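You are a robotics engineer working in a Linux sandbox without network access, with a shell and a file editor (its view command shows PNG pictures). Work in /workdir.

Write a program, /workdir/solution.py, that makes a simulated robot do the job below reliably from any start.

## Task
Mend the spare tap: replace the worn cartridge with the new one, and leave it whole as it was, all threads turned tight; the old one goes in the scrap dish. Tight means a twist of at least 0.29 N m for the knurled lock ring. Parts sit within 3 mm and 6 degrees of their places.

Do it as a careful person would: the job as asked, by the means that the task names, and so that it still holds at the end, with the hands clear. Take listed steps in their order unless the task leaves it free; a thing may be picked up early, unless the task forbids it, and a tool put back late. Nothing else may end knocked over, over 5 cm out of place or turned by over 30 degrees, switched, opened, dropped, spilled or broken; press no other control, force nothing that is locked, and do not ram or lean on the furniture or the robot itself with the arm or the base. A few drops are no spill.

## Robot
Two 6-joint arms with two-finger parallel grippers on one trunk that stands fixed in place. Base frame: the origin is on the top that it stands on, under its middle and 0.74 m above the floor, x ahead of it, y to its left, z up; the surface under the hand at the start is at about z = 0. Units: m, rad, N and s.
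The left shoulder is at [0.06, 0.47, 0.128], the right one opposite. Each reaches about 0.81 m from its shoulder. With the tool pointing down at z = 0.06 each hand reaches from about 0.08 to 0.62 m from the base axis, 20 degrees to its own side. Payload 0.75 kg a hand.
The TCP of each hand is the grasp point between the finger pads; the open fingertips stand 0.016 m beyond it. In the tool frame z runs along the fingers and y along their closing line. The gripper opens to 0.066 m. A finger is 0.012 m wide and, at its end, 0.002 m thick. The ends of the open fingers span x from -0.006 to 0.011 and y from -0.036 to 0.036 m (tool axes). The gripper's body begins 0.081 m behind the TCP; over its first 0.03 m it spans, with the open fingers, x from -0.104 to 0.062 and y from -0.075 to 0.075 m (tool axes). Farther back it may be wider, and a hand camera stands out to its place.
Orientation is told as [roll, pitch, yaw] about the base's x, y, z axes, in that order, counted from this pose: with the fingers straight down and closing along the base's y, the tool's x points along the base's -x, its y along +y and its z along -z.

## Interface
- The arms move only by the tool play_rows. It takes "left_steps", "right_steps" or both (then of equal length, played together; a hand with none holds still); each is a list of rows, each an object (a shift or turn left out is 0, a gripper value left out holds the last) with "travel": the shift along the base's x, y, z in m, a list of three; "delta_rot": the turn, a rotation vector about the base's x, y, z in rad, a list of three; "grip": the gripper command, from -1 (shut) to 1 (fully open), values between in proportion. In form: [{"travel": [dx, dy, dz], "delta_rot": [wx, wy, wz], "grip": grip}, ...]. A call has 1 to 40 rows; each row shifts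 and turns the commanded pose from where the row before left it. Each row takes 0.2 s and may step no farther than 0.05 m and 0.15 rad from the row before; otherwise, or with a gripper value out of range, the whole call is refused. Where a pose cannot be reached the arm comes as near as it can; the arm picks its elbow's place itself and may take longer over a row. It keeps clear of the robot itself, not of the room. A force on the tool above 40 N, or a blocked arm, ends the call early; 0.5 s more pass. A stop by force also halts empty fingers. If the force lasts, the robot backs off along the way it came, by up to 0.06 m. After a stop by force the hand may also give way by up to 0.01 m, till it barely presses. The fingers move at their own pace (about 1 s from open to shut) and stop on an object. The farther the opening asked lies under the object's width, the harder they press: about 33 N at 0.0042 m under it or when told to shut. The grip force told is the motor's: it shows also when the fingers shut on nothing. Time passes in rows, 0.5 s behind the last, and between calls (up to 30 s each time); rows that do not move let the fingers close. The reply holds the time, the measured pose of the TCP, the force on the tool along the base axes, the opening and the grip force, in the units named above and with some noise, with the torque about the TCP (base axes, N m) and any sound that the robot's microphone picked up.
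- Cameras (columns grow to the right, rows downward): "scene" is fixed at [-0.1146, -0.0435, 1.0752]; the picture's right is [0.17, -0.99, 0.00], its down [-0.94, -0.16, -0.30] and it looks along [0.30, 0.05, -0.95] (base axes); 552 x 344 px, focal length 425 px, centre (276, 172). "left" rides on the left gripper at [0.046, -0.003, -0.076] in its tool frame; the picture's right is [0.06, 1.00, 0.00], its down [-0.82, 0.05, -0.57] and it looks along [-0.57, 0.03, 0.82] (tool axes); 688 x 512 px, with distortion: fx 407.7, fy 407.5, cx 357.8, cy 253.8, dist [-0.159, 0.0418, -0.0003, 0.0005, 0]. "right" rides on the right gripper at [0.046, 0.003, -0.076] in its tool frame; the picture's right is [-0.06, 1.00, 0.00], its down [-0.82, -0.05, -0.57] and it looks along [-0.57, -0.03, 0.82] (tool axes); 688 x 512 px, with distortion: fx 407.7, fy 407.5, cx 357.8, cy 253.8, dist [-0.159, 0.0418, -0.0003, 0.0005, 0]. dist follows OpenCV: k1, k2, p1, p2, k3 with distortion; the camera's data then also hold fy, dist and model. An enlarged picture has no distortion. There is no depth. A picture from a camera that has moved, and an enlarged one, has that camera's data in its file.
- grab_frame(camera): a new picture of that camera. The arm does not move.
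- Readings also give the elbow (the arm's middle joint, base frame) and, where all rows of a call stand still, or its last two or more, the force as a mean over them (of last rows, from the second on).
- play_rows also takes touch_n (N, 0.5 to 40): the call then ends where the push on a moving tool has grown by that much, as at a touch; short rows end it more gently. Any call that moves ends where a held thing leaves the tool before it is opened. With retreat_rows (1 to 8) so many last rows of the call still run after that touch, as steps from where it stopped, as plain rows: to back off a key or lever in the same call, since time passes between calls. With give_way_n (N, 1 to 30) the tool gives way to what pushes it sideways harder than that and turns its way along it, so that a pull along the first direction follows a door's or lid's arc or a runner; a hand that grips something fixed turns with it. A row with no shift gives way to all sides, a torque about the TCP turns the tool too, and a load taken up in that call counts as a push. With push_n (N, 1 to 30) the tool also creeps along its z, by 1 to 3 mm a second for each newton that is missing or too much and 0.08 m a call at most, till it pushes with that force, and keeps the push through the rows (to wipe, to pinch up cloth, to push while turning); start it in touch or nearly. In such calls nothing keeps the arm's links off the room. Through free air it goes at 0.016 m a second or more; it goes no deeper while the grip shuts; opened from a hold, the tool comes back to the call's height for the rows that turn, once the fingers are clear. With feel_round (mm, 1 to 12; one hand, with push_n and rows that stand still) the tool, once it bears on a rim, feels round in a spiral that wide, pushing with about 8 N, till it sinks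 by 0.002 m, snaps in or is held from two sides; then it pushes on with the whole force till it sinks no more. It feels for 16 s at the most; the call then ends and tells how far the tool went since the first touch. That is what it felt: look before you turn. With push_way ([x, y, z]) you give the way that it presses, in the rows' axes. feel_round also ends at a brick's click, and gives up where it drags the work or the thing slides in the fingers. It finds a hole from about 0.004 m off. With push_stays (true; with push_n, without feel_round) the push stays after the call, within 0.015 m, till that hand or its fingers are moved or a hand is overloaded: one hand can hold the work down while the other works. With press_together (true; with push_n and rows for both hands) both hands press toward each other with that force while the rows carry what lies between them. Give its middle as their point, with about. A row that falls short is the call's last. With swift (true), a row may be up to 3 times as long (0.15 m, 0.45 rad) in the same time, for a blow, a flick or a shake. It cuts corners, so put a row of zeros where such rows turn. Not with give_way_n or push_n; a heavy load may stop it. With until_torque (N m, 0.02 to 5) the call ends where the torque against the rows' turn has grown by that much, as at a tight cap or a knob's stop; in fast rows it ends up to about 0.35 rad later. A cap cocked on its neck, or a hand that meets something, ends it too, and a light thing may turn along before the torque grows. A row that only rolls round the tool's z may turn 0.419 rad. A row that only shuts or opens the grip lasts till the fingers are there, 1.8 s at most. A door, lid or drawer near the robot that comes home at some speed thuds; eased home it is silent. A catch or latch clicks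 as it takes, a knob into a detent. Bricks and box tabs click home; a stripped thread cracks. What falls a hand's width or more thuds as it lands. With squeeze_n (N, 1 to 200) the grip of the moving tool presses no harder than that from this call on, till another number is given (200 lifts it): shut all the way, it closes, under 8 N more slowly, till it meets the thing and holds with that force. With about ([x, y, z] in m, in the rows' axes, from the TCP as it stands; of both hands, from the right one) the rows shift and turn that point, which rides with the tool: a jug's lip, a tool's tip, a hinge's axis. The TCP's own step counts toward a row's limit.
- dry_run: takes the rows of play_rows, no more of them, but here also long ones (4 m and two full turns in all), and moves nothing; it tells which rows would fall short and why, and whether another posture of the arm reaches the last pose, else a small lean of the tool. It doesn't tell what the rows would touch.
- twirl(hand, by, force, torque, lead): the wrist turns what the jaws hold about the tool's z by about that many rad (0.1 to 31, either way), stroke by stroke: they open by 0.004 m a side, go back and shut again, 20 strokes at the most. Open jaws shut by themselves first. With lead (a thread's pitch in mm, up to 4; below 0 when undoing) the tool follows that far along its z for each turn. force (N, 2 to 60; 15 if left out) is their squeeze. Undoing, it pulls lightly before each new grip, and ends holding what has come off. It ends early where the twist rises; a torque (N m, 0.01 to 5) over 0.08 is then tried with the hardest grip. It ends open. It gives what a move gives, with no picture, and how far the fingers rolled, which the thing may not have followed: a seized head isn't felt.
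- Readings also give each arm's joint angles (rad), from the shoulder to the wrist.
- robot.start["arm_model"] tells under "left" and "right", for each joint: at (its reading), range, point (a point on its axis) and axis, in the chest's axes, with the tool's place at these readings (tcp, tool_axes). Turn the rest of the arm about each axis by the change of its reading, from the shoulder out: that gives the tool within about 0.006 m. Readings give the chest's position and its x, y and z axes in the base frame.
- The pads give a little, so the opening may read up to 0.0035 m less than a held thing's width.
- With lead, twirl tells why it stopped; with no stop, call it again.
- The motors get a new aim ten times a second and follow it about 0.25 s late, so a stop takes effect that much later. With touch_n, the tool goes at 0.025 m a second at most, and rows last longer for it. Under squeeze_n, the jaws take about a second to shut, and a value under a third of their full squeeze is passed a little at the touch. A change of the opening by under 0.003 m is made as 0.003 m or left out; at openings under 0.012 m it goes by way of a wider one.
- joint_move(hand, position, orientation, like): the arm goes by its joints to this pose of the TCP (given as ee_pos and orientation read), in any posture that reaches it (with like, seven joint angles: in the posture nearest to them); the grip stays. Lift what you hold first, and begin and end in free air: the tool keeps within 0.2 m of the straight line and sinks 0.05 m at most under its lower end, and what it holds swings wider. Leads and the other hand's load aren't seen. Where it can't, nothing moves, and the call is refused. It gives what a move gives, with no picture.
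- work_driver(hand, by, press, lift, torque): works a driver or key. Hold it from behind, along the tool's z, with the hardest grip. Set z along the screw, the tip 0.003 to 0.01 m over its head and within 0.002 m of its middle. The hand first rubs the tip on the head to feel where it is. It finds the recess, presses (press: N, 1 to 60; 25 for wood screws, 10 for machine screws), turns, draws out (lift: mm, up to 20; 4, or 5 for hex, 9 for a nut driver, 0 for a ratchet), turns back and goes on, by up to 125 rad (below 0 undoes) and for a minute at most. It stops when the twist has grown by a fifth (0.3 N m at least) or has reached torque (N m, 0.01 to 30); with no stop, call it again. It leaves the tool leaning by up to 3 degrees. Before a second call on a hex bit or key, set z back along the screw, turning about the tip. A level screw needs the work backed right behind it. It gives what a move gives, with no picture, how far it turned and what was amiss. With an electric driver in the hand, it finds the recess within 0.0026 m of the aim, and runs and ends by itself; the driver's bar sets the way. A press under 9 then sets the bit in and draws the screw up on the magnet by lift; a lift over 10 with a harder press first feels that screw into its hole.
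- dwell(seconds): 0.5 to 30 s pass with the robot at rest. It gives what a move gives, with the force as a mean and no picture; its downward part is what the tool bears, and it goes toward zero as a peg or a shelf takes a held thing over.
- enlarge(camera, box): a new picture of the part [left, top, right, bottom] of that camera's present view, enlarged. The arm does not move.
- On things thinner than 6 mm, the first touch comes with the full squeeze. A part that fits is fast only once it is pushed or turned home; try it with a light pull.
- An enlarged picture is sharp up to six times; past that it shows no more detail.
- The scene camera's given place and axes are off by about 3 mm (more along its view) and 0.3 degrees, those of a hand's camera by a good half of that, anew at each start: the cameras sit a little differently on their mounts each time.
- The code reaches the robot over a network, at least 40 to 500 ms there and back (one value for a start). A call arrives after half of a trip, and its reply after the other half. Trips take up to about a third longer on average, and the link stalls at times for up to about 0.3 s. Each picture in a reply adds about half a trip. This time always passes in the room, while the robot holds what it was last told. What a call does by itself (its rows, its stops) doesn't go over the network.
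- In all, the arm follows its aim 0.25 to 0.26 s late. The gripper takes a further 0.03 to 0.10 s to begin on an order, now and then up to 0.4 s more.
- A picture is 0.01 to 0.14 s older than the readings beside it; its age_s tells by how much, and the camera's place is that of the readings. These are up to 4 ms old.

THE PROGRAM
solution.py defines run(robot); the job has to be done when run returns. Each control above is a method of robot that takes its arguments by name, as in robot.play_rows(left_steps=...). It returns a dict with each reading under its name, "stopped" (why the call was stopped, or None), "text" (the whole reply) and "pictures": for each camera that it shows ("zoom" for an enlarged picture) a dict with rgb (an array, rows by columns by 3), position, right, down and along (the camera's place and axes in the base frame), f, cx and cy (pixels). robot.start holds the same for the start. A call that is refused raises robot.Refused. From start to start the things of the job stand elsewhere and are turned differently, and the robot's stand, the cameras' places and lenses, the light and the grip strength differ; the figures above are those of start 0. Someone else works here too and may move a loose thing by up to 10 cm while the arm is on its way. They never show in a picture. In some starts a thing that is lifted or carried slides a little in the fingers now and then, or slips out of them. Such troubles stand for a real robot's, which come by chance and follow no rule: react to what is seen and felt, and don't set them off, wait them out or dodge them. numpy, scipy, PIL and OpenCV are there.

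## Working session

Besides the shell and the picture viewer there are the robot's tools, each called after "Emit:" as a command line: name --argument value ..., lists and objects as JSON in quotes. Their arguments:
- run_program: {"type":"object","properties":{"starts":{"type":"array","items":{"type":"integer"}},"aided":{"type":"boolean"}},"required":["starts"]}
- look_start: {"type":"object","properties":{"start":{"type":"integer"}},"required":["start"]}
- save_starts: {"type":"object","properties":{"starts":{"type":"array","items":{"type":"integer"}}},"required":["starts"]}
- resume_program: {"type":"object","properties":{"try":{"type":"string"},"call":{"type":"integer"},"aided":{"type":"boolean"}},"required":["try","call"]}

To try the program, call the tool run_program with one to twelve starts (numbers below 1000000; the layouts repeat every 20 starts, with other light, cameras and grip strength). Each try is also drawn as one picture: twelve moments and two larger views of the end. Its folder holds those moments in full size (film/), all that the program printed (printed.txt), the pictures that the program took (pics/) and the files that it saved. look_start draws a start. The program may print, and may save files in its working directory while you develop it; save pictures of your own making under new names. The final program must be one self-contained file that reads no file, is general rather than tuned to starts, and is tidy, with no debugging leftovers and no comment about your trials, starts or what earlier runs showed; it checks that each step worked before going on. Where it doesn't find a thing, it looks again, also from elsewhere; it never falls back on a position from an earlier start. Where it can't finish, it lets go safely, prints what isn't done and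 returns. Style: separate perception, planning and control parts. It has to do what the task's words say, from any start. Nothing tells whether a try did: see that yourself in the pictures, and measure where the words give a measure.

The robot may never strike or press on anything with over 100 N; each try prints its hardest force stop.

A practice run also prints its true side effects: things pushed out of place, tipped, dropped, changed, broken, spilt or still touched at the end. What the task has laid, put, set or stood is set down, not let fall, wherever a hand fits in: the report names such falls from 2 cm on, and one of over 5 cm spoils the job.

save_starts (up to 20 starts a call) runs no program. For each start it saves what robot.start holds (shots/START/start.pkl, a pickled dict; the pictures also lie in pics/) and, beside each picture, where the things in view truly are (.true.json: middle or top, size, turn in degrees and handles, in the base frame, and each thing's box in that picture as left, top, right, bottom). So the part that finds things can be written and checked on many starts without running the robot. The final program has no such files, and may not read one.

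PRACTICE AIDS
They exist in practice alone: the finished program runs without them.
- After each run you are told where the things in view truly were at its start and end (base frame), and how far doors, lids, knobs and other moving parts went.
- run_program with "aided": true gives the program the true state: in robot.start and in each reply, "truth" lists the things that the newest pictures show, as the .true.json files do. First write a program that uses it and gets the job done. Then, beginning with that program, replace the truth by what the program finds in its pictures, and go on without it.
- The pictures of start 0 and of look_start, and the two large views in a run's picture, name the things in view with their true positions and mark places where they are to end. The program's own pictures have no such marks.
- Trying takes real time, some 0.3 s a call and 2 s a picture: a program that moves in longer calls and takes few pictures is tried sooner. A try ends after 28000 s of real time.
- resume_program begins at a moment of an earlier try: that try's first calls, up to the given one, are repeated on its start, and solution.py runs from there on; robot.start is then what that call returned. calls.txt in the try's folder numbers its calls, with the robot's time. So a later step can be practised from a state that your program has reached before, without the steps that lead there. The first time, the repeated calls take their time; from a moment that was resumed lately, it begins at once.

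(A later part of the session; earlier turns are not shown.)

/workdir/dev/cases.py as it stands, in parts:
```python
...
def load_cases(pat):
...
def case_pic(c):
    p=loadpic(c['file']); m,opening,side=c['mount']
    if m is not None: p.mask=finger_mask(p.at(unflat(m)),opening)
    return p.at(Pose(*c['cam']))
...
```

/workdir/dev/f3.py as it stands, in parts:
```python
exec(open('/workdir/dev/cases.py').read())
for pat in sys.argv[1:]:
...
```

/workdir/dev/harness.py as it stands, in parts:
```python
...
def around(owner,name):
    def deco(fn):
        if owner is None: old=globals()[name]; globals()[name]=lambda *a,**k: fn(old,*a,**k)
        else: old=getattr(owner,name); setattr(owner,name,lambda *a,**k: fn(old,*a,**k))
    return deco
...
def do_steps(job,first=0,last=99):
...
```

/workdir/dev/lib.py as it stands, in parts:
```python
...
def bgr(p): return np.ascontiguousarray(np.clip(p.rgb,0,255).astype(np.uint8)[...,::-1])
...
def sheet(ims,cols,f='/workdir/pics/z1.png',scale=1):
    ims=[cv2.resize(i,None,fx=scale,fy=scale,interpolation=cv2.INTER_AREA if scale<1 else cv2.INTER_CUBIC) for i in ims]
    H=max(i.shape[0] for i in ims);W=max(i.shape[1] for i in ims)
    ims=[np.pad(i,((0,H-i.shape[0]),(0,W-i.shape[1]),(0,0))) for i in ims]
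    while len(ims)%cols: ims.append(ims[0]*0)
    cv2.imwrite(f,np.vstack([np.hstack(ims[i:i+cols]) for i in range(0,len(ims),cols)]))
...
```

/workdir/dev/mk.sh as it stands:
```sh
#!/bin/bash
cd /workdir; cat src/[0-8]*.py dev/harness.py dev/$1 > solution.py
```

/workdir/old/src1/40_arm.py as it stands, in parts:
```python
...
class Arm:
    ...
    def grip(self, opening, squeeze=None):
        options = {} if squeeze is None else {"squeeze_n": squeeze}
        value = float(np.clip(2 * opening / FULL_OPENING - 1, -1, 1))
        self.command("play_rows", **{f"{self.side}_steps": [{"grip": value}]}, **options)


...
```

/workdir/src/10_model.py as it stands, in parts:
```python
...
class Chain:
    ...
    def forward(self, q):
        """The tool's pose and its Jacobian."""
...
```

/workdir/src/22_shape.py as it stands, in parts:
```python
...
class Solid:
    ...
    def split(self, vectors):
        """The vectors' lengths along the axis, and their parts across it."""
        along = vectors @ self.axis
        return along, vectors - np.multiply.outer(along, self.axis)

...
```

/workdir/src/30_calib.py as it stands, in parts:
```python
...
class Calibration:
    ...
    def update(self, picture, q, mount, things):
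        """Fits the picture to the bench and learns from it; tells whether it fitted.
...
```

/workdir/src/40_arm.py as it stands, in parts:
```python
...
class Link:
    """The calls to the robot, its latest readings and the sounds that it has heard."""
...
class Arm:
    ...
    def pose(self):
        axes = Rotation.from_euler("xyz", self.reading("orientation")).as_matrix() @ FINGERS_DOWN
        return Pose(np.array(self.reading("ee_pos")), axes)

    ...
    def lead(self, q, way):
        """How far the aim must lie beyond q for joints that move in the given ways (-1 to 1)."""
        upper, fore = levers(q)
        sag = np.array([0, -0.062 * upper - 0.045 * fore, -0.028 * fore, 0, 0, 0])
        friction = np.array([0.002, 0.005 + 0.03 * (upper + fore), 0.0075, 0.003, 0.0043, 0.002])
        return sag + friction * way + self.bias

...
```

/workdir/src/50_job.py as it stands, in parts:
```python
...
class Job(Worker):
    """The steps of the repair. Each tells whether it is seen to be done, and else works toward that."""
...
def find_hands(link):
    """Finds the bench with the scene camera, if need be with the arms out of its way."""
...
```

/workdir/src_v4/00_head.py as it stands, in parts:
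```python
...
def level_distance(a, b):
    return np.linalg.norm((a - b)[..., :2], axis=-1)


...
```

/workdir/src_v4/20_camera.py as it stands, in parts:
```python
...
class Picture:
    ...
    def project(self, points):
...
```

```bash
cd /workdir && cat > dev/stress.py <<'E'
DROPS=set(); RNG=None; STEP=[0]
@around(Worker,'travel')
def _(f,w,h,goal,**o):
    if not(h.grip and STEP[0] in DROPS and level_distance(h.pose.p,goal.p)>0.1): return f(w,h,goal,**o)
    DROPS.discard(STEP[0]); k=int(RNG.integers(3,13)); old=h.arm.play; part=h.grip.part
    def play(rows,**o):
        rows=[dict(r) for r in rows[:k+2]]; rows[min(k,len(rows)-2)]['grip']=min(1,(part.width+0.016)/0.033-1); old(rows,**o)
        h.arm.stopped=h.arm.adrift=True; h.arm.aim=h.arm.chain.forward(h.arm.q+h.arm.lead(h.arm.q,0))[0]
        print('DROP',part,'row',k,'call',SPY.n,'at',np.round(h.pose.p*1000))
    h.arm.play=play
    try: f(w,h,goal,**o)
    finally: del h.arm.play
@around(Job,'do')
def _(f,j,*a):
    f(j,*a); STEP[0]+=1
def main(robot):
    global RNG
    RNG=np.random.default_rng(int(abs(robot.start['pictures']['scene']['rgb'].astype(int)).sum()))
    DROPS.update(RNG.choice(np.arange(2,14),3,replace=False).tolist()); print('DROP steps',sorted(DROPS))
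    link=Link(robot); job=Job(link,*find_hands(link)); do_steps(job)
E
sh dev/mk.sh stress.py; cat dev/sm.py
```

```text
"""short summary of runs: only what is unusual"""
import sys,glob,re,os
for pat in sys.argv[1:]:
  for d in sorted(glob.glob('/workdir/runs/'+pat+'*')):
    print('#####',os.path.basename(d))
    step='';shown=True;tb=False
    for l in open(d+'/notes.txt'):
        l=l.rstrip(); odd=False
        if l.startswith('== DONE'): print(l); continue
        if l.startswith('=='): step=l; shown=False; continue
        if l.startswith('Traceback'): tb=True
        if tb:
            if not l.startswith(' '): print(l)
            elif 'File' in l: last=l; print(l.split(' in ')[-1],end='>')
            continue
        if l.startswith('   end'):
            if '-e' in sys.argv: print(l[6:].split(' [')[0].split()[-1],l[l.index('['):].rsplit('[',1)[0],end='| ')
            continue
        if l.startswith('    Wnear'): continue
        if l.startswith('    Wstanding'): print(l[:190]); continue
        m=re.search(r'(near|held|standing|fallen) ([a-z ]+?) (\d\.\d\d) (\d+) ',l)
        if m:
            e=re.search(r'err \[(.*?)\]',l); e=[float(x) for x in e.group(1).split()] if e else [0]
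            s=re.search(r'slide \[(.*?)\]',l); s=[float(x) for x in s.group(1).split()] if s else [0]
            odd=float(m.group(3))<0.55 or max(map(abs,e))>2.5 or 'truetilt' in l or max(map(abs,s))>3.5
        m=re.search(r'look \d+ . at \[.*?\] (NOFIT )?(\d+) (\d\.\d\d) inn \[(.*?)\]',l)
        if m: odd=odd or bool(m.group(1)) or 'NOMOUNT' in l or float(m.group(3))<0.65
        if re.search(r'ODD|MOVED|SHORT|Trying|DROP|lower False|pull False x[2-9]|Not |  ! (?!.*torque grew)|  ~ \d+ (?!pop|snap)',l): odd=True
        if odd:
            if not shown: print(step); shown=True
            print(l[:190])
    print()
```

Emit:
run_program --starts '[620,621,626,631,634,622,623,624,636,625,627,628]' --aided true

```text
start 620: the program ran to its end; ended at 322 s after 127 calls; force stops 0; side effects: mx worn was dropped, not set down; picture: runs/049_start620/film.png
truly, at the start (base frame, m): new cartridge middle [0.268, -0.155, 0.047], turned -60.0 degrees; cover dome middle [0.223, 0.03, 0.129], turned -90.0 degrees; tap handle middle [0.19, 0.03, 0.168], turned -90.0 degrees; scrap dish inside top [0.168, -0.245, 0.013], turned -90.0 degrees; tap stand middle [0.231, 0.003, 0.065], turned -90.0 degrees; scrap dish middle [0.168, -0.245, 0.022], turned -90.0 degrees; tap leaflet middle [0.444, 0.047, 0.133], turned -87.0 degrees; tap parts board middle [0.208, 0.03, 0.01], turned -90.0 degrees; trap leaflet middle [0.667, 0.462, 0.133], turned -90.0 degrees; yellow t-shirt middle [0.369, -0.507, 0.037], its own corners (two of the hem, then the upper outer ends) [[0.373, -0.586, 0.006], [0.365, -0.514, 0.006], [0.467, -0.458, 0.006], [0.292, -0.562, 0.006]], the middle of its top edge [0.392, -0.423, 0.01], 21% lying open
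truly, at the end (base frame, m): new cartridge middle [0.268, -0.155, 0.047], turned -60.0 degrees; thrust ring middle [0.268, 0.315, 0.021], turned -90.0 degrees; heat limit ring middle [0.255, 0.176, 0.014], turned -90.0 degrees; knurled lock ring middle [0.178, 0.331, 0.02], turned 147.0 degrees; cover dome middle [0.189, 0.265, 0.029], turned -90.0 degrees; tap handle middle [0.174, 0.195, 0.025], turned -90.0 degrees; worn cartridge middle [0.226, -0.147, 0.027], turned -54.0 degrees; scrap dish inside top [0.168, -0.245, 0.013], turned -90.0 degrees; scrap dish middle [0.168, -0.245, 0.022], turned -90.0 degrees; tap stand middle [0.231, 0.002, 0.065], turned -90.0 degrees; tap parts board middle [0.208, 0.03, 0.01], turned -90.0 degrees; tap leaflet middle [0.444, 0.047, 0.133], turned -87.0 degrees; yellow t-shirt middle [0.369, -0.507, 0.037], its own corners (two of the hem, then the upper outer ends) [[0.373, -0.586, 0.006], [0.365, -0.514, 0.006], [0.467, -0.458, 0.006], [0.292, -0.562, 0.006]], the middle of its top edge [0.392, -0.423, 0.01], 21% lying open; washing basket middle [0.378, -0.51, 0.04], turned 0.0 degrees; trap leaflet middle [0.667, 0.462, 0.133], turned -90.0 degrees

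start 621: the program ran to its end; ended at 1449 s after 496 calls; force stops 2, the hardest at 40 N; side effects: mx dome is still touched; picture: runs/049_start621/film.png
truly, at the start (base frame, m): new cartridge middle [0.268, -0.155, 0.047], turned -60.0 degrees; cover dome middle [0.223, 0.03, 0.129], turned -90.0 degrees; tap handle middle [0.19, 0.03, 0.168], turned -90.0 degrees; scrap dish inside top [0.255, -0.251, 0.013], turned 4.0 degrees; tap leaflet middle [0.439, -0.063, 0.133], turned -91.0 degrees; scrap dish middle [0.255, -0.251, 0.022], turned 4.0 degrees; tap stand middle [0.231, 0.003, 0.065], turned -90.0 degrees; tap parts board middle [0.208, 0.03, 0.01], turned -90.0 degrees; yellow t-shirt middle [0.369, -0.507, 0.037], its own corners (two of the hem, then the upper outer ends) [[0.373, -0.586, 0.006], [0.365, -0.514, 0.006], [0.467, -0.458, 0.006], [0.292, -0.562, 0.006]], the middle of its top edge [0.392, -0.423, 0.01], 21% lying open; trap leaflet middle [0.667, 0.462, 0.133], turned -90.0 degrees; washing basket middle [0.378, -0.51, 0.04], turned 0.0 degrees
truly, at the end (base frame, m): new cartridge middle [0.223, 0.03, 0.128], turned -93.0 degrees; heat limit ring middle [0.223, 0.03, 0.138], turned -90.0 degrees; knurled lock ring middle [0.223, 0.03, 0.123], turned 71.0 degrees; cover dome middle [0.226, 0.03, 0.218], turned 135.0 degrees; tap handle middle [0.175, 0.203, 0.025], turned -116.0 degrees; worn cartridge middle [0.256, -0.248, 0.05], turned -90.0 degrees; scrap dish inside top [0.255, -0.251, 0.013], turned 4.0 degrees; tap stand middle [0.23, 0.003, 0.065], turned -90.0 degrees; scrap dish middle [0.255, -0.251, 0.022], turned 4.0 degrees; tap parts board middle [0.208, 0.03, 0.01], turned -90.0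 degrees; tap leaflet middle [0.439, -0.063, 0.133], turned -91.0 degrees; yellow t-shirt middle [0.369, -0.507, 0.037], its own corners (two of the hem, then the upper outer ends) [[0.373, -0.586, 0.006], [0.365, -0.514, 0.006], [0.467, -0.458, 0.006], [0.292, -0.562, 0.006]], the middle of its top edge [0.392, -0.423, 0.01], 21% lying open; washing basket middle [0.378, -0.51, 0.04], turned 0.0 degrees

start 626: the program ran to its end; ended at 118 s after 55 calls; force stops 0; side effects: none; picture: runs/049_start626/film.png
truly, at the start (base frame, m): new cartridge middle [0.268, -0.155, 0.047], turned -60.0 degrees; cover dome middle [0.223, 0.03, 0.129], turned -90.0 degrees; tap handle middle [0.19, 0.03, 0.168], turned -90.0 degrees; scrap dish inside top [0.238, -0.248, 0.013], turned -8.0 degrees; tap stand middle [0.231, 0.003, 0.065], turned -90.0 degrees; tap leaflet middle [0.437, 0.048, 0.133], turned -94.0 degrees; scrap dish middle [0.238, -0.248, 0.022], turned -8.0 degrees; tap parts board middle [0.208, 0.03, 0.01], turned -90.0 degrees; yellow t-shirt middle [0.369, -0.507, 0.037], its own corners (two of the hem, then the upper outer ends) [[0.373, -0.586, 0.006], [0.365, -0.514, 0.006], [0.467, -0.458, 0.006], [0.292, -0.562, 0.006]], the middle of its top edge [0.392, -0.423, 0.01], 21% lying open; filter leaflet middle [0.667, 0.03, 0.133], turned -90.0 degrees; washing basket middle [0.378, -0.51, 0.04], turned 0.0 degrees
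truly, at the end (base frame, m): new cartridge middle [0.268, -0.155, 0.047], turned -60.0 degrees; heat limit ring middle [0.246, 0.139, 0.021], turned -90.0 degrees; knurled lock ring middle [0.223, 0.03, 0.123], turned -90.0 degrees; cover dome middle [0.189, 0.266, 0.029], turned -90.0 degrees; tap handle middle [0.174, 0.196, 0.025], turned -89.0 degrees; worn cartridge middle [0.223, 0.03, 0.128], turned -90.0 degrees; scrap dish inside top [0.238, -0.248, 0.013], turned -8.0 degrees; tap stand middle [0.23, 0.003, 0.065], turned -90.0 degrees; tap parts board middle [0.208, 0.03, 0.01], turned -90.0 degrees; scrap dish middle [0.238, -0.248, 0.022], turned -8.0 degrees; tap leaflet middle [0.437, 0.048, 0.133], turned -94.0 degrees; yellow t-shirt middle [0.369, -0.507, 0.037], its own corners (two of the hem, then the upper outer ends) [[0.373, -0.586, 0.006], [0.365, -0.514, 0.006], [0.467, -0.458, 0.006], [0.292, -0.562, 0.006]], the middle of its top edge [0.392, -0.423, 0.01], 21% lying open; washing basket middle [0.378, -0.51, 0.04], turned 0.0 degrees; filter leaflet middle [0.667, 0.03, 0.133], turned -90.0 degrees

start 631: the program ran to its end; ended at 789 s after 213 calls; force stops 0; side effects: none; picture: runs/049_start631/film.png
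truly, at the start (base frame, m): new cartridge middle [0.218, -0.205, 0.047], turned -60.0 degrees; cover dome middle [0.173, -0.02, 0.129], turned -90.0 degrees; tap handle middle [0.14, -0.02, 0.168], turned -90.0 degrees; scrap dish inside top [0.118, -0.295, 0.013], turned -90.0 degrees; yellow t-shirt middle [0.319, -0.557, 0.037], its own corners (two of the hem, then the upper outer ends) [[0.323, -0.636, 0.006], [0.315, -0.564, 0.006], [0.417, -0.508, 0.006], [0.242, -0.612, 0.006]], the middle of its top edge [0.342, -0.473, 0.01], 21% lying open; washing basket middle [0.328, -0.56, 0.04], turned 0.0 degrees; scrap dish middle [0.118, -0.295, 0.022], turned -90.0 degrees; trap leaflet middle [0.617, 0.412, 0.133], turned -90.0 degrees
truly, at the end (base frame, m): new cartridge middle [0.173, -0.021, 0.128], turned -89.0 degrees; thrust ring middle [0.173, -0.02, 0.128], turned 121.0 degrees; heat limit ring middle [0.218, 0.195, 0.023], turned -89.0 degrees; knurled lock ring middle [0.019, 0.069, 0.011], turned -56.0 degrees; cover dome middle [0.139, 0.215, 0.029], turned -90.0 degrees; tap handle middle [0.125, 0.145, 0.025], turned -90.0 degrees; worn cartridge middle [0.118, -0.295, 0.051], turned -90.0 degrees; scrap dish inside top [0.118, -0.295, 0.013], turned -90.0 degrees; yellow t-shirt middle [0.319, -0.557, 0.037], its own corners (two of the hem, then the upper outer ends) [[0.323, -0.636, 0.006], [0.315, -0.564, 0.006], [0.417, -0.508, 0.006], [0.242, -0.612, 0.006]], the middle of its top edge [0.342, -0.473, 0.01], 21% lying open; washing basket middle [0.328, -0.56, 0.04], turned 0.0 degrees; scrap dish middle [0.118, -0.295, 0.022], turned -90.0 degrees; trap leaflet middle [0.617, 0.412, 0.133], turned -90.0 degrees; tap leaflet middle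 [0.391, -0.05, 0.133], turned -85.0 degrees; tap stand middle [0.181, -0.048, 0.065], turned -90.0 degrees; tap parts board middle [0.158, -0.02, 0.01], turned -90.0 degrees

start 634: the program ran to its end; ended at 360 s after 129 calls; force stops 0; side effects: none; picture: runs/049_start634/film.png
truly, at the start (base frame, m): new cartridge middle [0.218, -0.205, 0.047], turned -60.0 degrees; cover dome middle [0.173, -0.02, 0.129], turned -90.0 degrees; tap handle middle [0.14, -0.02, 0.168], turned -90.0 degrees; scrap dish inside top [0.118, -0.295, 0.013], turned -90.0 degrees; yellow t-shirt middle [0.319, -0.557, 0.037], its own corners (two of the hem, then the upper outer ends) [[0.323, -0.636, 0.006], [0.315, -0.564, 0.006], [0.417, -0.508, 0.006], [0.242, -0.612, 0.006]], the middle of its top edge [0.342, -0.473, 0.01], 21% lying open; washing basket middle [0.328, -0.56, 0.04], turned 0.0 degrees; scrap dish middle [0.118, -0.295, 0.022], turned -90.0 degrees; trap leaflet middle [0.617, 0.412, 0.133], turned -90.0 degrees
truly, at the end (base frame, m): new cartridge middle [0.218, -0.205, 0.047], turned -60.0 degrees; thrust ring middle [0.179, 0.077, 0.019], turned 82.0 degrees; heat limit ring middle [0.218, 0.194, 0.023], turned -90.0 degrees; knurled lock ring middle [0.128, 0.284, 0.02], turned 150.0 degrees; cover dome middle [0.122, 0.209, 0.029], turned -81.0 degrees; tap handle middle [0.125, 0.147, 0.025], turned -93.0 degrees; worn cartridge middle [0.173, -0.02, 0.128], turned -91.0 degrees; scrap dish inside top [0.118, -0.295, 0.013], turned -90.0 degrees; tap stand middle [0.18, -0.047, 0.065], turned -90.0 degrees; tap parts board middle [0.158, -0.02, 0.01], turned -90.0 degrees; scrap dish middle [0.118, -0.295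, 0.022], turned -90.0 degrees; tap leaflet middle [0.39, 0.066, 0.133], turned -88.0 degrees; yellow t-shirt middle [0.319, -0.557, 0.037], its own corners (two of the hem, then the upper outer ends) [[0.323, -0.636, 0.006], [0.315, -0.564, 0.006], [0.417, -0.508, 0.006], [0.242, -0.612, 0.006]], the middle of its top edge [0.342, -0.473, 0.01], 21% lying open; washing basket middle [0.328, -0.56, 0.04], turned 0.0 degrees; filter leaflet middle [0.617, -0.02, 0.133], turned -90.0 degrees

start 622: the program ran to its end; ended at 1352 s after 431 calls; force stops 0; side effects: mx dome is still touched; picture: runs/049_start622/film.png
truly, at the start (base frame, m): new cartridge middle [0.268, -0.155, 0.047], turned -60.0 degrees; cover dome middle [0.223, 0.03, 0.129], turned -90.0 degrees; tap handle middle [0.19, 0.03, 0.168], turned -90.0 degrees; scrap dish inside top [0.168, -0.245, 0.013], turned -90.0 degrees; tap stand middle [0.231, 0.003, 0.065], turned -90.0 degrees; tap leaflet middle [0.439, -0.011, 0.133], turned -93.0 degrees; tap parts board middle [0.208, 0.03, 0.01], turned -90.0 degrees; scrap dish middle [0.168, -0.245, 0.022], turned -90.0 degrees; yellow t-shirt middle [0.369, -0.507, 0.037], its own corners (two of the hem, then the upper outer ends) [[0.373, -0.586, 0.006], [0.365, -0.514, 0.006], [0.467, -0.458, 0.006], [0.292, -0.562, 0.006]], the middle of its top edge [0.392, -0.423, 0.01], 21% lying open; washing basket middle [0.378, -0.51, 0.04], turned 0.0 degrees; filter leaflet middle [0.667, 0.03, 0.133], turned -90.0 degrees
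truly, at the end (base frame, m): new cartridge middle [0.224, 0.029, 0.128], turned -91.0 degrees; heat limit ring middle [0.224, 0.029, 0.138], turned -89.0 degrees; knurled lock ring middle [0.224, 0.029, 0.123], turned 138.0 degrees; cover dome middle [0.226, 0.031, 0.219], turned -172.0 degrees; tap handle middle [0.174, 0.181, 0.025], turned -96.0 degrees; worn cartridge middle [0.168, -0.241, 0.051], turned -90.0 degrees; scrap dish inside top [0.168, -0.245, 0.013], turned -90.0 degrees; tap stand middle [0.231, 0.002, 0.065], turned -90.0 degrees; yellow t-shirt middle [0.369, -0.507, 0.037], its own corners (two of the hem, then the upper outer ends) [[0.373, -0.586, 0.006], [0.365, -0.514, 0.006], [0.467, -0.458, 0.006], [0.292, -0.562, 0.006]], the middle of its top edge [0.392, -0.423, 0.01], 21% lying open; washing basket middle [0.378, -0.51, 0.04], turned 0.0 degrees; tap parts board middle [0.208, 0.029, 0.01], turned -90.0 degrees; tap leaflet middle [0.439, -0.011, 0.133], turned -93.0 degrees; scrap dish middle [0.168, -0.245, 0.022], turned -90.0 degrees

start 623: the program ran to its end; ended at 739 s after 207 calls; force stops 0; side effects: mx worn was dropped, not set down; picture: runs/049_start623/film.png
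truly, at the start (base frame, m): new cartridge middle [0.268, -0.155, 0.047], turned -60.0 degrees; cover dome middle [0.223, 0.03, 0.129], turned -90.0 degrees; tap handle middle [0.19, 0.03, 0.168], turned -90.0 degrees; scrap dish inside top [0.168, -0.245, 0.013], turned -90.0 degrees; tap stand middle [0.231, 0.003, 0.065], turned -90.0 degrees; tap leaflet middle [0.439, 0.115, 0.133], turned -93.0 degrees; tap parts board middle [0.208, 0.03, 0.01], turned -90.0 degrees; scrap dish middle [0.168, -0.245, 0.022], turned -90.0 degrees; yellow t-shirt middle [0.369, -0.507, 0.037], its own corners (two of the hem, then the upper outer ends) [[0.373, -0.586, 0.006], [0.365, -0.514, 0.006], [0.467, -0.458, 0.006], [0.292, -0.562, 0.006]], the middle of its top edge [0.392, -0.423, 0.01], 21% lying open; filter leaflet middle [0.667, 0.03, 0.133], turned -90.0 degrees; washing basket middle [0.378, -0.51, 0.04], turned 0.0 degrees
truly, at the end (base frame, m): new cartridge middle [0.268, -0.155, 0.047], turned -60.0 degrees; thrust ring middle [0.269, 0.316, 0.021], turned -90.0 degrees; heat limit ring middle [0.27, 0.244, 0.023], turned -90.0 degrees; knurled lock ring middle [0.178, 0.333, 0.02], turned 147.0 degrees; cover dome middle [0.188, 0.267, 0.029], turned -90.0 degrees; tap handle middle [0.175, 0.196, 0.025], turned -90.0 degrees; worn cartridge middle [0.067, -0.022, 0.018], turned -29.0 degrees; scrap dish inside top [0.168, -0.245, 0.013], turned -90.0 degrees; tap parts board middle [0.209, 0.03, 0.01], turned -90.0 degrees; tap stand middle [0.231, 0.002, 0.065], turned -90.0 degrees; scrap dish middle [0.168, -0.245, 0.022], turned -90.0 degrees; trap leaflet middle [0.667, 0.462, 0.133], turned -90.0 degrees; tap leaflet middle [0.439, 0.115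, 0.133], turned -93.0 degrees

start 624: the program ran to its end; ended at 1422 s after 476 calls; force stops 0; side effects: none; picture: runs/049_start624/film.png
truly, at the start (base frame, m): new cartridge middle [0.268, -0.155, 0.047], turned -60.0 degrees; cover dome middle [0.223, 0.03, 0.129], turned -90.0 degrees; tap handle middle [0.19, 0.03, 0.168], turned -90.0 degrees; scrap dish inside top [0.168, -0.245, 0.013], turned -90.0 degrees; tap leaflet middle [0.435, -0.03, 0.133], turned -93.0 degrees; scrap dish middle [0.168, -0.245, 0.022], turned -90.0 degrees; tap stand middle [0.231, 0.003, 0.065], turned -90.0 degrees; tap parts board middle [0.208, 0.03, 0.01], turned -90.0 degrees; trap leaflet middle [0.667, 0.462, 0.133], turned -90.0 degrees; yellow t-shirt middle [0.369, -0.507, 0.037], its own corners (two of the hem, then the upper outer ends) [[0.373, -0.586, 0.006], [0.365, -0.514, 0.006], [0.467, -0.458, 0.006], [0.292, -0.562, 0.006]], the middle of its top edge [0.392, -0.423, 0.01], 21% lying open
truly, at the end (base frame, m): new cartridge middle [0.223, 0.031, 0.128], turned -90.0 degrees; heat limit ring middle [0.236, 0.107, 0.021], turned -92.0 degrees; knurled lock ring middle [0.223, 0.031, 0.123], turned 146.0 degrees; cover dome middle [0.166, 0.251, 0.029], turned 128.0 degrees; tap handle middle [0.176, 0.208, 0.025], turned -105.0 degrees; worn cartridge middle [0.168, -0.244, 0.051], turned -89.0 degrees; scrap dish inside top [0.168, -0.244, 0.013], turned -90.0 degrees; tap stand middle [0.23, 0.004, 0.065], turned -90.0 degrees; scrap dish middle [0.168, -0.244, 0.022], turned -90.0 degrees; tap parts board middle [0.208, 0.031, 0.01], turned -90.0 degrees; tap leaflet middle [0.435, -0.03, 0.133], turned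 -93.0 degrees; yellow t-shirt middle [0.369, -0.507, 0.037], its own corners (two of the hem, then the upper outer ends) [[0.373, -0.586, 0.006], [0.365, -0.514, 0.006], [0.467, -0.458, 0.006], [0.292, -0.562, 0.006]], the middle of its top edge [0.392, -0.423, 0.01], 21% lying open; washing basket middle [0.378, -0.51, 0.04], turned 0.0 degrees; filter leaflet middle [0.667, 0.03, 0.133], turned -90.0 degrees

start 636: the program ran to its end; ended at 967 s after 389 calls; force stops 0; side effects: none; picture: runs/049_start636/film.png
truly, at the start (base frame, m): new cartridge middle [0.218, -0.205, 0.047], turned -60.0 degrees; cover dome middle [0.173, -0.02, 0.129], turned -90.0 degrees; tap handle middle [0.14, -0.02, 0.168], turned -90.0 degrees; scrap dish inside top [0.118, -0.295, 0.013], turned -90.0 degrees; yellow t-shirt middle [0.319, -0.557, 0.037], its own corners (two of the hem, then the upper outer ends) [[0.323, -0.636, 0.006], [0.315, -0.564, 0.006], [0.417, -0.508, 0.006], [0.242, -0.612, 0.006]], the middle of its top edge [0.342, -0.473, 0.01], 21% lying open; scrap dish middle [0.118, -0.295, 0.022], turned -90.0 degrees; washing basket middle [0.328, -0.56, 0.04], turned 0.0 degrees; tap leaflet middle [0.387, -0.063, 0.133], turned -92.0 degrees; trap leaflet middle [0.617, 0.412, 0.133], turned -90.0 degrees; tap stand middle [0.181, -0.047, 0.065], turned -90.0 degrees
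truly, at the end (base frame, m): cover dome middle [0.173, -0.02, 0.129], turned -35.0 degrees; tap handle middle [0.14, -0.021, 0.168], turned -90.0 degrees; worn cartridge middle [0.118, -0.296, 0.051], turned -90.0 degrees; scrap dish inside top [0.118, -0.295, 0.013], turned -90.0 degrees; scrap dish middle [0.118, -0.295, 0.022], turned -90.0 degrees; yellow t-shirt middle [0.319, -0.557, 0.037], its own corners (two of the hem, then the upper outer ends) [[0.323, -0.636, 0.006], [0.315, -0.564, 0.006], [0.417, -0.508, 0.006], [0.242, -0.612, 0.006]], the middle of its top edge [0.342, -0.473, 0.01], 21% lying open; washing basket middle [0.328, -0.56, 0.04], turned 0.0 degrees; tap stand middle [0.181, -0.048, 0.065], turned -90.0 degrees; tap leaflet middle [0.387, -0.063, 0.133], turned -92.0 degrees; tap parts board middle [0.158, -0.02, 0.01], turned -90.0 degrees; trap leaflet middle [0.617, 0.412, 0.133], turned -90.0 degrees

start 625: the program ran to its end; ended at 1254 s after 411 calls; force stops 0; side effects: none; picture: runs/049_start625/film.png
truly, at the start (base frame, m): new cartridge middle [0.268, -0.155, 0.047], turned -60.0 degrees; cover dome middle [0.223, 0.03, 0.129], turned -90.0 degrees; tap handle middle [0.19, 0.03, 0.168], turned -90.0 degrees; scrap dish inside top [0.168, -0.245, 0.013], turned -90.0 degrees; tap leaflet middle [0.444, -0.041, 0.133], turned -86.0 degrees; scrap dish middle [0.168, -0.245, 0.022], turned -90.0 degrees; trap leaflet middle [0.667, 0.462, 0.133], turned -90.0 degrees; tap stand middle [0.231, 0.003, 0.065], turned -90.0 degrees; tap parts board middle [0.208, 0.03, 0.01], turned -90.0 degrees; yellow t-shirt middle [0.369, -0.507, 0.037], its own corners (two of the hem, then the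 upper outer ends) [[0.373, -0.586, 0.006], [0.365, -0.514, 0.006], [0.467, -0.458, 0.006], [0.292, -0.562, 0.006]], the middle of its top edge [0.392, -0.423, 0.01], 21% lying open; washing basket middle [0.378, -0.51, 0.04], turned 0.0 degrees
truly, at the end (base frame, m): cover dome middle [0.223, 0.03, 0.129], turned -90.0 degrees; tap handle middle [0.189, 0.031, 0.168], turned -92.0 degrees; worn cartridge middle [0.169, -0.244, 0.051], turned -90.0 degrees; scrap dish inside top [0.168, -0.245, 0.013], turned -90.0 degrees; scrap dish middle [0.168, -0.245, 0.022], turned -90.0 degrees; yellow t-shirt middle [0.369, -0.507, 0.037], its own corners (two of the hem, then the upper outer ends) [[0.373, -0.586, 0.006], [0.365, -0.514, 0.006], [0.467, -0.458, 0.006], [0.292, -0.562, 0.006]], the middle of its top edge [0.392, -0.423, 0.01], 21% lying open; washing basket middle [0.378, -0.51, 0.04], turned 0.0 degrees; tap leaflet middle [0.444, -0.041, 0.133], turned -86.0 degrees; tap stand middle [0.23, 0.003, 0.065], turned -90.0 degrees; tap parts board middle [0.208, 0.03, 0.01], turned -90.0 degrees; trap leaflet middle [0.667, 0.462, 0.133], turned -90.0 degrees

start 627: the program ran to its end; ended at 363 s after 168 calls; force stops 0; side effects: none; picture: runs/049_start627/film.png
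truly, at the start (base frame, m): new cartridge middle [0.268, -0.155, 0.047], turned -60.0 degrees; cover dome middle [0.223, 0.03, 0.129], turned -90.0 degrees; tap handle middle [0.19, 0.03, 0.168], turned -90.0 degrees; scrap dish inside top [0.168, -0.245, 0.013], turned -90.0 degrees; tap leaflet middle [0.424, -0.015, 0.133], turned -90.0 degrees; scrap dish middle [0.168, -0.245, 0.022], turned -90.0 degrees; tap stand middle [0.231, 0.003, 0.065], turned -90.0 degrees; tap parts board middle [0.208, 0.03, 0.01], turned -90.0 degrees; yellow t-shirt middle [0.369, -0.507, 0.037], its own corners (two of the hem, then the upper outer ends) [[0.373, -0.586, 0.006], [0.365, -0.514, 0.006], [0.467, -0.458, 0.006], [0.292, -0.562, 0.006]], the middle of its top edge [0.392, -0.423, 0.01], 21% lying open; washing basket middle [0.378, -0.51, 0.04], turned 0.0 degrees; trap leaflet middle [0.667, 0.462, 0.133], turned -90.0 degrees
truly, at the end (base frame, m): new cartridge middle [0.223, 0.029, 0.128], turned -90.0 degrees; thrust ring middle [0.178, 0.079, 0.02], turned -42.0 degrees; heat limit ring middle [0.269, 0.243, 0.023], turned -90.0 degrees; knurled lock ring middle [0.177, 0.334, 0.02], turned 148.0 degrees; cover dome middle [0.188, 0.264, 0.029], turned -90.0 degrees; tap handle middle [0.175, 0.196, 0.025], turned -90.0 degrees; worn cartridge middle [0.169, -0.244, 0.051], turned -90.0 degrees; scrap dish inside top [0.168, -0.245, 0.013], turned -90.0 degrees; tap stand middle [0.231, 0.003, 0.065], turned -90.0 degrees; tap parts board middle [0.208, 0.03, 0.01], turned -90.0 degrees; scrap dish middle [0.168, -0.245, 0.022], turned -90.0 degrees; tap leaflet middle [0.424, -0.015, 0.133], turned -90.0 degrees; yellow t-shirt middle [0.369, -0.507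, 0.037], its own corners (two of the hem, then the upper outer ends) [[0.373, -0.586, 0.006], [0.365, -0.514, 0.006], [0.467, -0.458, 0.006], [0.292, -0.562, 0.006]], the middle of its top edge [0.392, -0.423, 0.01], 21% lying open; washing basket middle [0.378, -0.51, 0.04], turned 0.0 degrees

start 628: the program ran to its end; ended at 424 s after 96 calls; force stops 0; side effects: none; picture: runs/049_start628/film.png
truly, at the start (base frame, m): new cartridge middle [0.268, -0.155, 0.047], turned -60.0 degrees; cover dome middle [0.223, 0.03, 0.129], turned -90.0 degrees; tap handle middle [0.19, 0.03, 0.168], turned -90.0 degrees; scrap dish inside top [0.168, -0.245, 0.013], turned -90.0 degrees; tap stand middle [0.231, 0.003, 0.065], turned -90.0 degrees; tap leaflet middle [0.45, -0.019, 0.133], turned -88.0 degrees; tap parts board middle [0.208, 0.03, 0.01], turned -90.0 degrees; scrap dish middle [0.168, -0.245, 0.022], turned -90.0 degrees; yellow t-shirt middle [0.369, -0.507, 0.037], its own corners (two of the hem, then the upper outer ends) [[0.373, -0.586, 0.006], [0.365, -0.514, 0.006], [0.467, -0.458, 0.006], [0.292, -0.562, 0.006]], the middle of its top edge [0.392, -0.423, 0.01], 21% lying open; washing basket middle [0.378, -0.51, 0.04], turned 0.0 degrees; filter leaflet middle [0.667, 0.03, 0.133], turned -90.0 degrees
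truly, at the end (base frame, m): new cartridge middle [0.268, -0.155, 0.047], turned -60.0 degrees; heat limit ring middle [0.223, 0.03, 0.138], turned -90.0 degrees; knurled lock ring middle [0.223, 0.03, 0.123], turned -90.0 degrees; cover dome middle [0.191, 0.405, 0.02], turned -36.0 degrees; tap handle middle [0.174, 0.195, 0.025], turned -90.0 degrees; worn cartridge middle [0.223, 0.03, 0.128], turned -90.0 degrees; scrap dish inside top [0.168, -0.245, 0.013], turned -90.0 degrees; yellow t-shirt middle [0.369, -0.507, 0.037], its own corners (two of the hem, then the upper outer ends) [[0.373, -0.586, 0.006], [0.365, -0.514, 0.006], [0.467, -0.458, 0.006], [0.292, -0.562, 0.006]], the middle of its top edge [0.392, -0.423, 0.01], 21% lying open; washing basket middle [0.378, -0.51, 0.04], turned 0.0 degrees; scrap dish middle [0.168, -0.245, 0.022], turned -90.0 degrees; tap leaflet middle [0.45, -0.019, 0.133], turned -88.0 degrees; tap parts board middle [0.208, 0.03, 0.01], turned -90.0 degrees; tap stand middle [0.23, 0.003, 0.065], turned -90.0 degrees
```

```bash
cd /workdir && for d in runs/049_*; do echo "#### $d"; grep -E "^DROP [a-z]+ .*row|Failure|Error|== DONE" $d/notes.txt | grep -v "raise " | cut -c1-130; grep -c "^Trying" $d/notes.txt; done
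```

```text
#### runs/049_start620
DROP heat limit ring row 8 call 48 at [ 42. 198.  93.]
DROP worn cartridge row 10 call 119 at [ -52. -263.  173.]
<run_path>.Failure: the worn cartridge lies where the fingers cannot get at it
2
#### runs/049_start621
DROP cover dome row 3 call 33 at [ -7.  47. 218.]
DROP thrust ring row 3 call 191 at [ 23. 160. 137.]
DROP lock ring row 5 call 241 at [-19. 116. 169.]
<run_path>.Failure: it went wrong again and again
15
#### runs/049_start622
DROP handle row 12 call 18 at [-15. 161.  91.]
DROP cover dome row 9 call 260 at [ -2.  23. 218.]
<run_path>.Failure: it went wrong again and again
12
#### runs/049_start623
DROP worn cartridge row 3 call 129 at [-10. -45. 211.]
<run_path>.Failure: it went wrong again and again
13
#### runs/049_start624
DROP cover dome row 3 call 32 at [ -6.  48. 219.]
DROP lock ring row 10 call 126 at [-20. 123. 164.]
DROP heat limit ring row 6 call 375 at [  5.  42. 194.]
<run_path>.Failure: it went wrong again and again
20
#### runs/049_start625
DROP heat limit ring row 4 call 69 at [ 19.  91. 160.]
DROP lock ring row 10 call 134 at [-19. 124. 164.]
DROP new cartridge row 10 call 202 at [ -0.  -1. 212.]
== DONE (call 411, t 1254)
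6
#### runs/049_start626
DROP heat limit ring row 7 call 47 at [ 37. 180. 108.]
<run_path>.Failure: the heat limit ring lies where the fingers cannot get at it
1
#### runs/049_start627
DROP thrust ring row 10 call 160 at [  5.  14. 200.]
<run_path>.Failure: the thrust ring lies where the fingers cannot get at it
1
#### runs/049_start628
DROP cover dome row 10 call 37 at [-35. 226. 106.]
<run_path>.Failure: it went wrong again and again
12
#### runs/049_start631
DROP thrust ring row 8 call 103 at [ 34. 222. 108.]
DROP lock ring row 11 call 176 at [ -5.  18. 205.]
<run_path>.Failure: it went wrong again and again
13
#### runs/049_start634
DROP cover dome row 7 call 34 at [-16. 105. 182.]
DROP thrust ring row 6 call 121 at [ 27. 158. 139.]
<run_path>.Failure: the thrust ring lies where the fingers cannot get at it
2
#### runs/049_start636
DROP heat limit ring row 7 call 48 at [ 38. 179. 106.]
DROP lock ring row 12 call 108 at [-21. 139. 157.]
DROP cover dome row 10 call 279 at [ -5.  31. 219.]
== DONE (call 389, t 967)
6
```

```bash
cd /workdir && for s in 620 626 634 627; do echo "### $s"; grep -v "^  File\|^    [~^a-z]*[(.]\|Wnear\|^    *[~^]" runs/049_start$s/notes.txt | sed '/Traceback/,$d' | tail -5 | cut -c1-150; done
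```

```text
### 620
  look 125 r at [  -1 -221  209] 217 0.95 inn [ 0.2 -0.1  0.1] st [ 0.3  0.4 -0. ]
    fallen worn cartridge 0.63 200 [ -27.8 -198.4   27.7] err [-30.8 -21.4  38.2] -0.7 truetilt 90 6s
  look 127 r at [ -27 -200  107] 85 1.01 inn [ 0.3  0.5 -0.7] st [0.2 0.3 0. ]
    near worn cartridge 0.59 69 [ -27.9 -198.9   27.8] err [-30.9 -21.9  38.3] -0.5 truetilt 90
    standing worn cartridge 0.26 83 [  33.5 -199.    10.8] err [ 30.5 -22.   21.3] -2.5 truetilt 90
### 626
    fallen heat limit ring 0.87 101 [ 23.2 108.7  16. ] err [ 0.2 -0.3 -0.5] (yaw -0)
  look 53 l at [-51 170 199] 200 0.93 inn [-0.1 -0.6 -0.4] st [-0.5 -0.2  0. ]
    fallen heat limit ring 0.85 193 [ 23.1 108.8  16.2] err [ 0.1 -0.2 -0.3] (yaw -0) 2s
  look 55 l at [ 23 110 133] 97 0.82 inn [0.9 0.6 0.2] st [-0.3 -0.1  0. ]
    near heat limit ring 0.65 100 [ 23.  109.3  16.3] err [ 0.   0.3 -0.2] (yaw -0)
### 634
    fallen thrust ring 0.89 80 [ 6.1 95.9 16.2] err [ 0.1 -1.1 -0.3] (yaw 172) truetilt 180 1s
  look 127 l at [  1 218 210] 235 0.96 inn [ 0.1  0.3 -0.2] st [-0.1 -1.3  0.1]
    fallen thrust ring 0.77 180 [ 6.  96.  16.1] err [-0.  -1.  -0.4] (yaw 172) truetilt 180 2s
  look 129 l at [  6  96 120] 101 0.84 inn [ 0.2 -0.2  0. ] st [-0.1 -1.   0.1]
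    near thrust ring 0.69 84 [ 6.1 96.5 16.2] err [ 0.1 -0.5 -0.3] (yaw 172) truetilt 180
### 627
    fallen thrust ring 0.70 101 [-46.2  47.1  15.7] err [-1.2 -1.9 -1.8] (yaw 48) truetilt 180 1s
  look 166 l at [-49 172 199] 197 0.92 inn [-0.3  0.3  0.3] st [-0.1 -1.1  0.1]
    fallen thrust ring 0.71 201 [-45.9  47.7  16.9] err [-0.9 -1.3 -0.6] (yaw 48) truetilt 180 2s
  look 168 l at [-46  48 136] 101 0.90 inn [ 0.5 -0.1 -0.1] st [-0.1 -0.7  0.1]
    near thrust ring 0.67 100 [-45.8  48.2  16.9] err [-0.8 -0.8 -0.6] (yaw 48) truetilt 180
```

```bash
cd /workdir && show(){ grep -v "Wnear" runs/049_start$1/notes.txt | sed '/Traceback/,$d' | sed -n "/$2/,\$p" | sed 's/ st \[.*//; s/ slide.*//' | head -$3 | cut -c1-135; }; echo 622; show 622 "DROP cover" 62; echo 621; grep -v Wnear runs/049_start621/notes.txt | sed -n '/== 12/,$p' | sed 's/ st \[.*//; s/ slide.*//' | head -16 | cut -c1-135
```

```text
622
DROP cover dome row 9 call 260 at [ -2.  23. 218.]
Trying again: the left hand was stopped on its way.
  look 264 l at [  0 111 215] 186 0.86 inn [ 0.  -0.2 -0.3]
    fallen cover dome 0.63 64 [-92.7 127.4  53.4] err [-4.7 -6.6 34.4] (yaw -41) truetilt 153 5s
  look 266 l at [-50 170 201] 192 0.92 inn [-0.5  0.2  0.1]
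    fallen cover dome 0.44 158 [-91.3 129.1  52.1] err [-3.3 -4.9 33.1] (yaw -41) truetilt 153 7s
  look 268 l at [  0 221 211] 230 0.93 inn [0.3 0.3 0.1]
    fallen cover dome 0.40 204 [-91.5 129.3  51.4] err [-3.5 -4.7 32.4] (yaw -41) truetilt 153 16s
  look 270 l at [-30 269 170] 181 0.91 inn [-0.1  0.3 -0.3]
    fallen cover dome 0.57 317 [-86.1 140.6  21.4] err [1.9 6.6 2.4] (yaw -41) truetilt 153 21s
  look 272 l at [ 21 325 189] 221 0.94 inn [ 0.4 -0.3 -0. ]
    fallen cover dome 0.59 384 [-86.3 140.7  20.5] err [1.7 6.7 1.5] (yaw -41) truetilt 153 29s
  look 274 l at [112 400 169] 151 0.93 inn [ 0.4 -0.2 -0.2]
    fallen cover dome 0.59 384 [-86.3 140.7  20.5] err [1.7 6.7 1.5] (yaw -41) truetilt 153 40s
  look 276 r at [  20 -325  190] 204 0.89 inn [ 0.4 -0.2 -0. ]
    fallen cover dome 0.56 470 [-86.1 140.7  21.3] err [1.9 6.7 2.3] (yaw -41) truetilt 153 48s
  look 278 r at [   0 -221  209] 227 0.94 inn [-0.4  0.2  0.4]
    fallen cover dome 0.58 571 [-85.5 140.9  23.2] err [2.5 6.9 4.2] (yaw -41) truetilt 153 55s
  look 280 r at [   1 -110  215] 204 0.94 inn [ 0.   0.2 -0.3]
    fallen cover dome 0.57 676 [-85.2 141.8  23.4] err [2.8 7.8 4.4] (yaw -41) truetilt 153 66s
  look 282 r at [ -49 -170  200] 193 0.93 inn [-0.2  0.2  0.2]
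    fallen cover dome 0.56 774 [-83.6 143.8  23. ] err [4.4 9.8 4. ] (yaw -41) truetilt 153 82s
  look 284 r at [ -31 -268  169] 172 0.91 inn [-0.2 -0.6 -0.3]
    fallen cover dome 0.57 856 [-83.6 143.9  23. ] err [4.4 9.9 4. ] (yaw -41) truetilt 153 97s
  look 286 r at [ 110 -399  169] 140 0.94 inn [ 0.5 -0.1 -0.5]
    fallen cover dome 0.58 855 [-83.7 143.9  23. ] err [4.3 9.9 4. ] (yaw -41) truetilt 153 107s
  look 288 l at [-93 133  98] 78 0.89 inn [-0.8 -1.6  0. ]
    near cover dome 0.49 100 [-83.4 140.4  22.6] err [4.6 6.4 3.6] (yaw -41) truetilt 153
    standing cover dome 0.37 70 [-284.2 -127.3    0.5] err [-196.2 -261.3  -18.5] (yaw -41) truetilt 153
  pick 288 l cover dome w56 cost 7 [-90 129  55] yaw -115 pitch 1 roll -3
  ODDplacing 292 [-26 229  48] yaw -90 pitch 25 roll 0 tilt 5 0.3s
  look 294 l at [-25 229 103] 109 0.80 inn [0.5 0.5 0.2]
    held cover dome 0.53 72 [-26.  223.6  64.8] err [-1.  -1.4 -1.2] (yaw -16) truetilt 177
  ODDplacing 294 [-25 231  49] yaw -90 pitch 25 roll 0 tilt 3 0.3s
    lower True calls 296-298 miss [ 0.3 -0.7 -0.5  0.1  0.3  0.2] F [ 0. -2. -3.]
  look 301 l at [-25 226  75] 92 0.99 inn [-0.2  0.3  0.1]
    near cover dome 0.57 100 [-25.5 226.5  10.3] err [-0.5 -1.5  1.3] (yaw -16) truetilt 180
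    standing cover dome 0.49 100 [-25.5 226.2  10. ] err [-0.5 -1.8  1. ] (yaw -16) truetilt 180
  pick 301 l cover dome w56 cost 0 [-25 226  46] yaw -90 pitch -0 roll -0
  placing 304 [  0  -1 145] yaw -90 pitch -0 roll 0 tilt 0 0.1s
  look 306 l at [  1   0 218] 83 0.88 inn [ 0.2  0.7 -0. ]
    held cover dome 0.61 77 [  1.3   0.7 181.3] err [ 0.3 -0.3  0.3] (yaw -16) truetilt 180
  placing 306 [  0  -1 145] yaw -90 pitch -0 roll 0 tilt 0 0.1s
    lower False calls 310-318 miss [-0.2 -1.  21.9 -1.2 -0.4 -0.1] F [ 4. -8. 26.]
Trying again: the cover dome does not go down.
  placing 319 [  0  -1 145] yaw -90 pitch -0 roll 0 tilt 0 0.1s
  look 321 l at [  0  -2 207] 74 0.73 inn [-0.1  0.2  0.1]
    held cover dome 0.37 77 [ -0.4   6.1 162.1] err [ -0.4   6.1 -23.9] (yaw -22) truetilt 178
  placing 321 [  0  -1 145] yaw -90 pitch -0 roll 0 tilt 0 0.1s
    lower False calls 327-333 miss [ 0.2 -0.2 21.9 -0.8 -0.3 -0. ] F [ 3. -5.  8.]
Trying again: the cover dome does not go down.
  placing 334 [  0  -1 145] yaw -60 pitch -0 roll 0 tilt 0 0.1s
  look 336 l at [  0  -1 219] 63 0.82 inn [-0.   0.2 -0.1]
    held cover dome 0.34 83 [  7.3 -14.5 182.3] err [  9.3 -15.5 -16.7] (yaw 8) truetilt 179
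  placing 336 [  0  -1 145] yaw -60 pitch -0 roll 0 tilt 0 0.1s
    lower False calls 337-343 miss [ 1.1 -0.8 21.9 -1.  -0.5 -0. ] F [ 1. -1.  6.]
Trying again: the cover dome does not go down.
  placing 344 [  0  -1 145] yaw -60 pitch -0 roll 0 tilt 0 0.1s
  look 346 l at [  1  -1 220] 63 0.81 inn [-0.   0.1 -0. ]
    held cover dome 0.33 85 [  5.5  -8.6 173.9] err [  6.5  -9.6 -26.1] (yaw 8) truetilt 179
  placing 346 [  0  -1 145] yaw -60 pitch -0 roll 0 tilt 0 0.1s
    lower False calls 349-355 miss [-0.3 -0.8 21.7 -0.9 -0.3  0. ] F [ 0. -4.  8.]
621
== 12 put back the cover dome (call 333, t 1032)
  look 335 l at [-50 225  75] 94 0.97 inn [-0.5  0.2 -0. ]
    near cover dome 0.47 100 [-48.3 224.3   8.8] err [ 0.7 -0.7 -0.2] (yaw -51) truetilt 180
    standing cover dome 0.42 100 [-49.5 226.    8.7] err [-0.5  1.  -0.3] (yaw -51) truetilt 180
  pick 335 l cover dome w56 cost 0 [-48 224  45] yaw -90 pitch -0 roll -0
  placing 339 [  0   0 145] yaw -90 pitch -0 roll 0 tilt 0 0.1s
  look 341 l at [  0   1 218] 75 0.85 inn [0.3 0.3 0.1]
    held cover dome 0.64 76 [  0.1  -0.5 182.3] err [ 0.1 -2.5  0.3] (yaw -51) truetilt 180
  placing 341 [ -1   0 145] yaw -90 pitch -1 roll 0 tilt 0 0.1s
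    lower False calls 345-353 miss [ 0.4 -2.1 24.8 -1.1 -0.4  0.1] F [-2.  8. 17.]
Trying again: the cover dome does not go down.
  placing 354 [ -1   0 145] yaw -90 pitch -1 roll 0 tilt 0 0.1s
  look 356 l at [  0  -2 198] 75 0.75 inn [-0.  -0.1 -0.1]
    held cover dome 0.48 80 [ -0.3   5.2 149.4] err [ -0.3   4.2 -25.6] (yaw -46) truetilt 177
  placing 356 [  0   0 145] yaw -90 pitch -1 roll 0 tilt 0 0.1s
  look 358 l at [  0   0 212] 71 0.78 inn [-0.1 -0.   0.1]
```

```bash
cd /workdir && export OMP_NUM_THREADS=1 && cat > dev/f4.py <<'E'
exec(open('/workdir/dev/cases.py').read())
ims=[]
for a in sys.argv[1:]:
    run,ns=a.split(':'); ns=list(map(int,ns.split(',')))
    for c in load_cases(run):
        if c['n'] in ns and c['truth'] and c['part']==os.environ.get('PART','cover dome'):
            ns.remove(c['n']); p=case_pic(c); u=p.project(np.array(c['truth']['centre'])-c['origin']); S=int(os.environ.get('S',110))
            x0,y0=np.clip(u-S,0,p.size-2*S).astype(int); im=cv2.resize(bgr(p)[y0:y0+2*S,x0:x0+2*S],(300,300),interpolation=cv2.INTER_CUBIC)
            cv2.putText(im,f"{run[-3:]}:{c['n']} t{c['truth']['tilt']}",(3,14),0,0.5,(0,255,0),1); ims.append(im)
sheet(ims,4)
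E
python3 dev/f4.py 049_start622:266,270,288,301,306 049_start621:335,341 047_start601:40,41,42,39,38; grep -h "cover dome" runs/049_start621/notes.txt | grep -v Wnear | sed -n 3,12p | cut -c1-120
```

```text
  pick 28 l cover dome w56 cost 0 [  0   0 145] yaw -90 pitch -0 roll -0
DROP cover dome row 3 call 33 at [ -7.  47. 218.]
    fallen cover dome 0.72 76 [-199.6  116.7   39. ] err [-0.6 -0.3 39. ] (yaw -37) truetilt 180 4s
    fallen cover dome 0.71 144 [-200.2  116.7   38. ] err [-1.2 -0.3 38. ] (yaw -37) truetilt 180 7s
    fallen cover dome 0.65 177 [-200.4  116.5   37.5] err [-1.4 -0.5 37.5] (yaw -37) truetilt 180 13s
    fallen cover dome 0.65 177 [-200.4  116.5   37.5] err [-1.4 -0.5 37.5] (yaw -37) truetilt 180 18s
    fallen cover dome 0.65 177 [-200.4  116.5   37.5] err [-1.4 -0.5 37.5] (yaw -37) truetilt 180 25s
    fallen cover dome 0.65 177 [-200.4  116.5   37.5] err [-1.4 -0.5 37.5] (yaw -37) truetilt 180 38s
    fallen cover dome 0.68 217 [-200.4  116.4   37.4] err [-1.4 -0.6 37.4] (yaw -37) truetilt 180 43s
    fallen cover dome 0.66 225 [-200.5  116.4   37.2] err [-1.5 -0.6 37.2] (yaw -37) truetilt 180 56s
```

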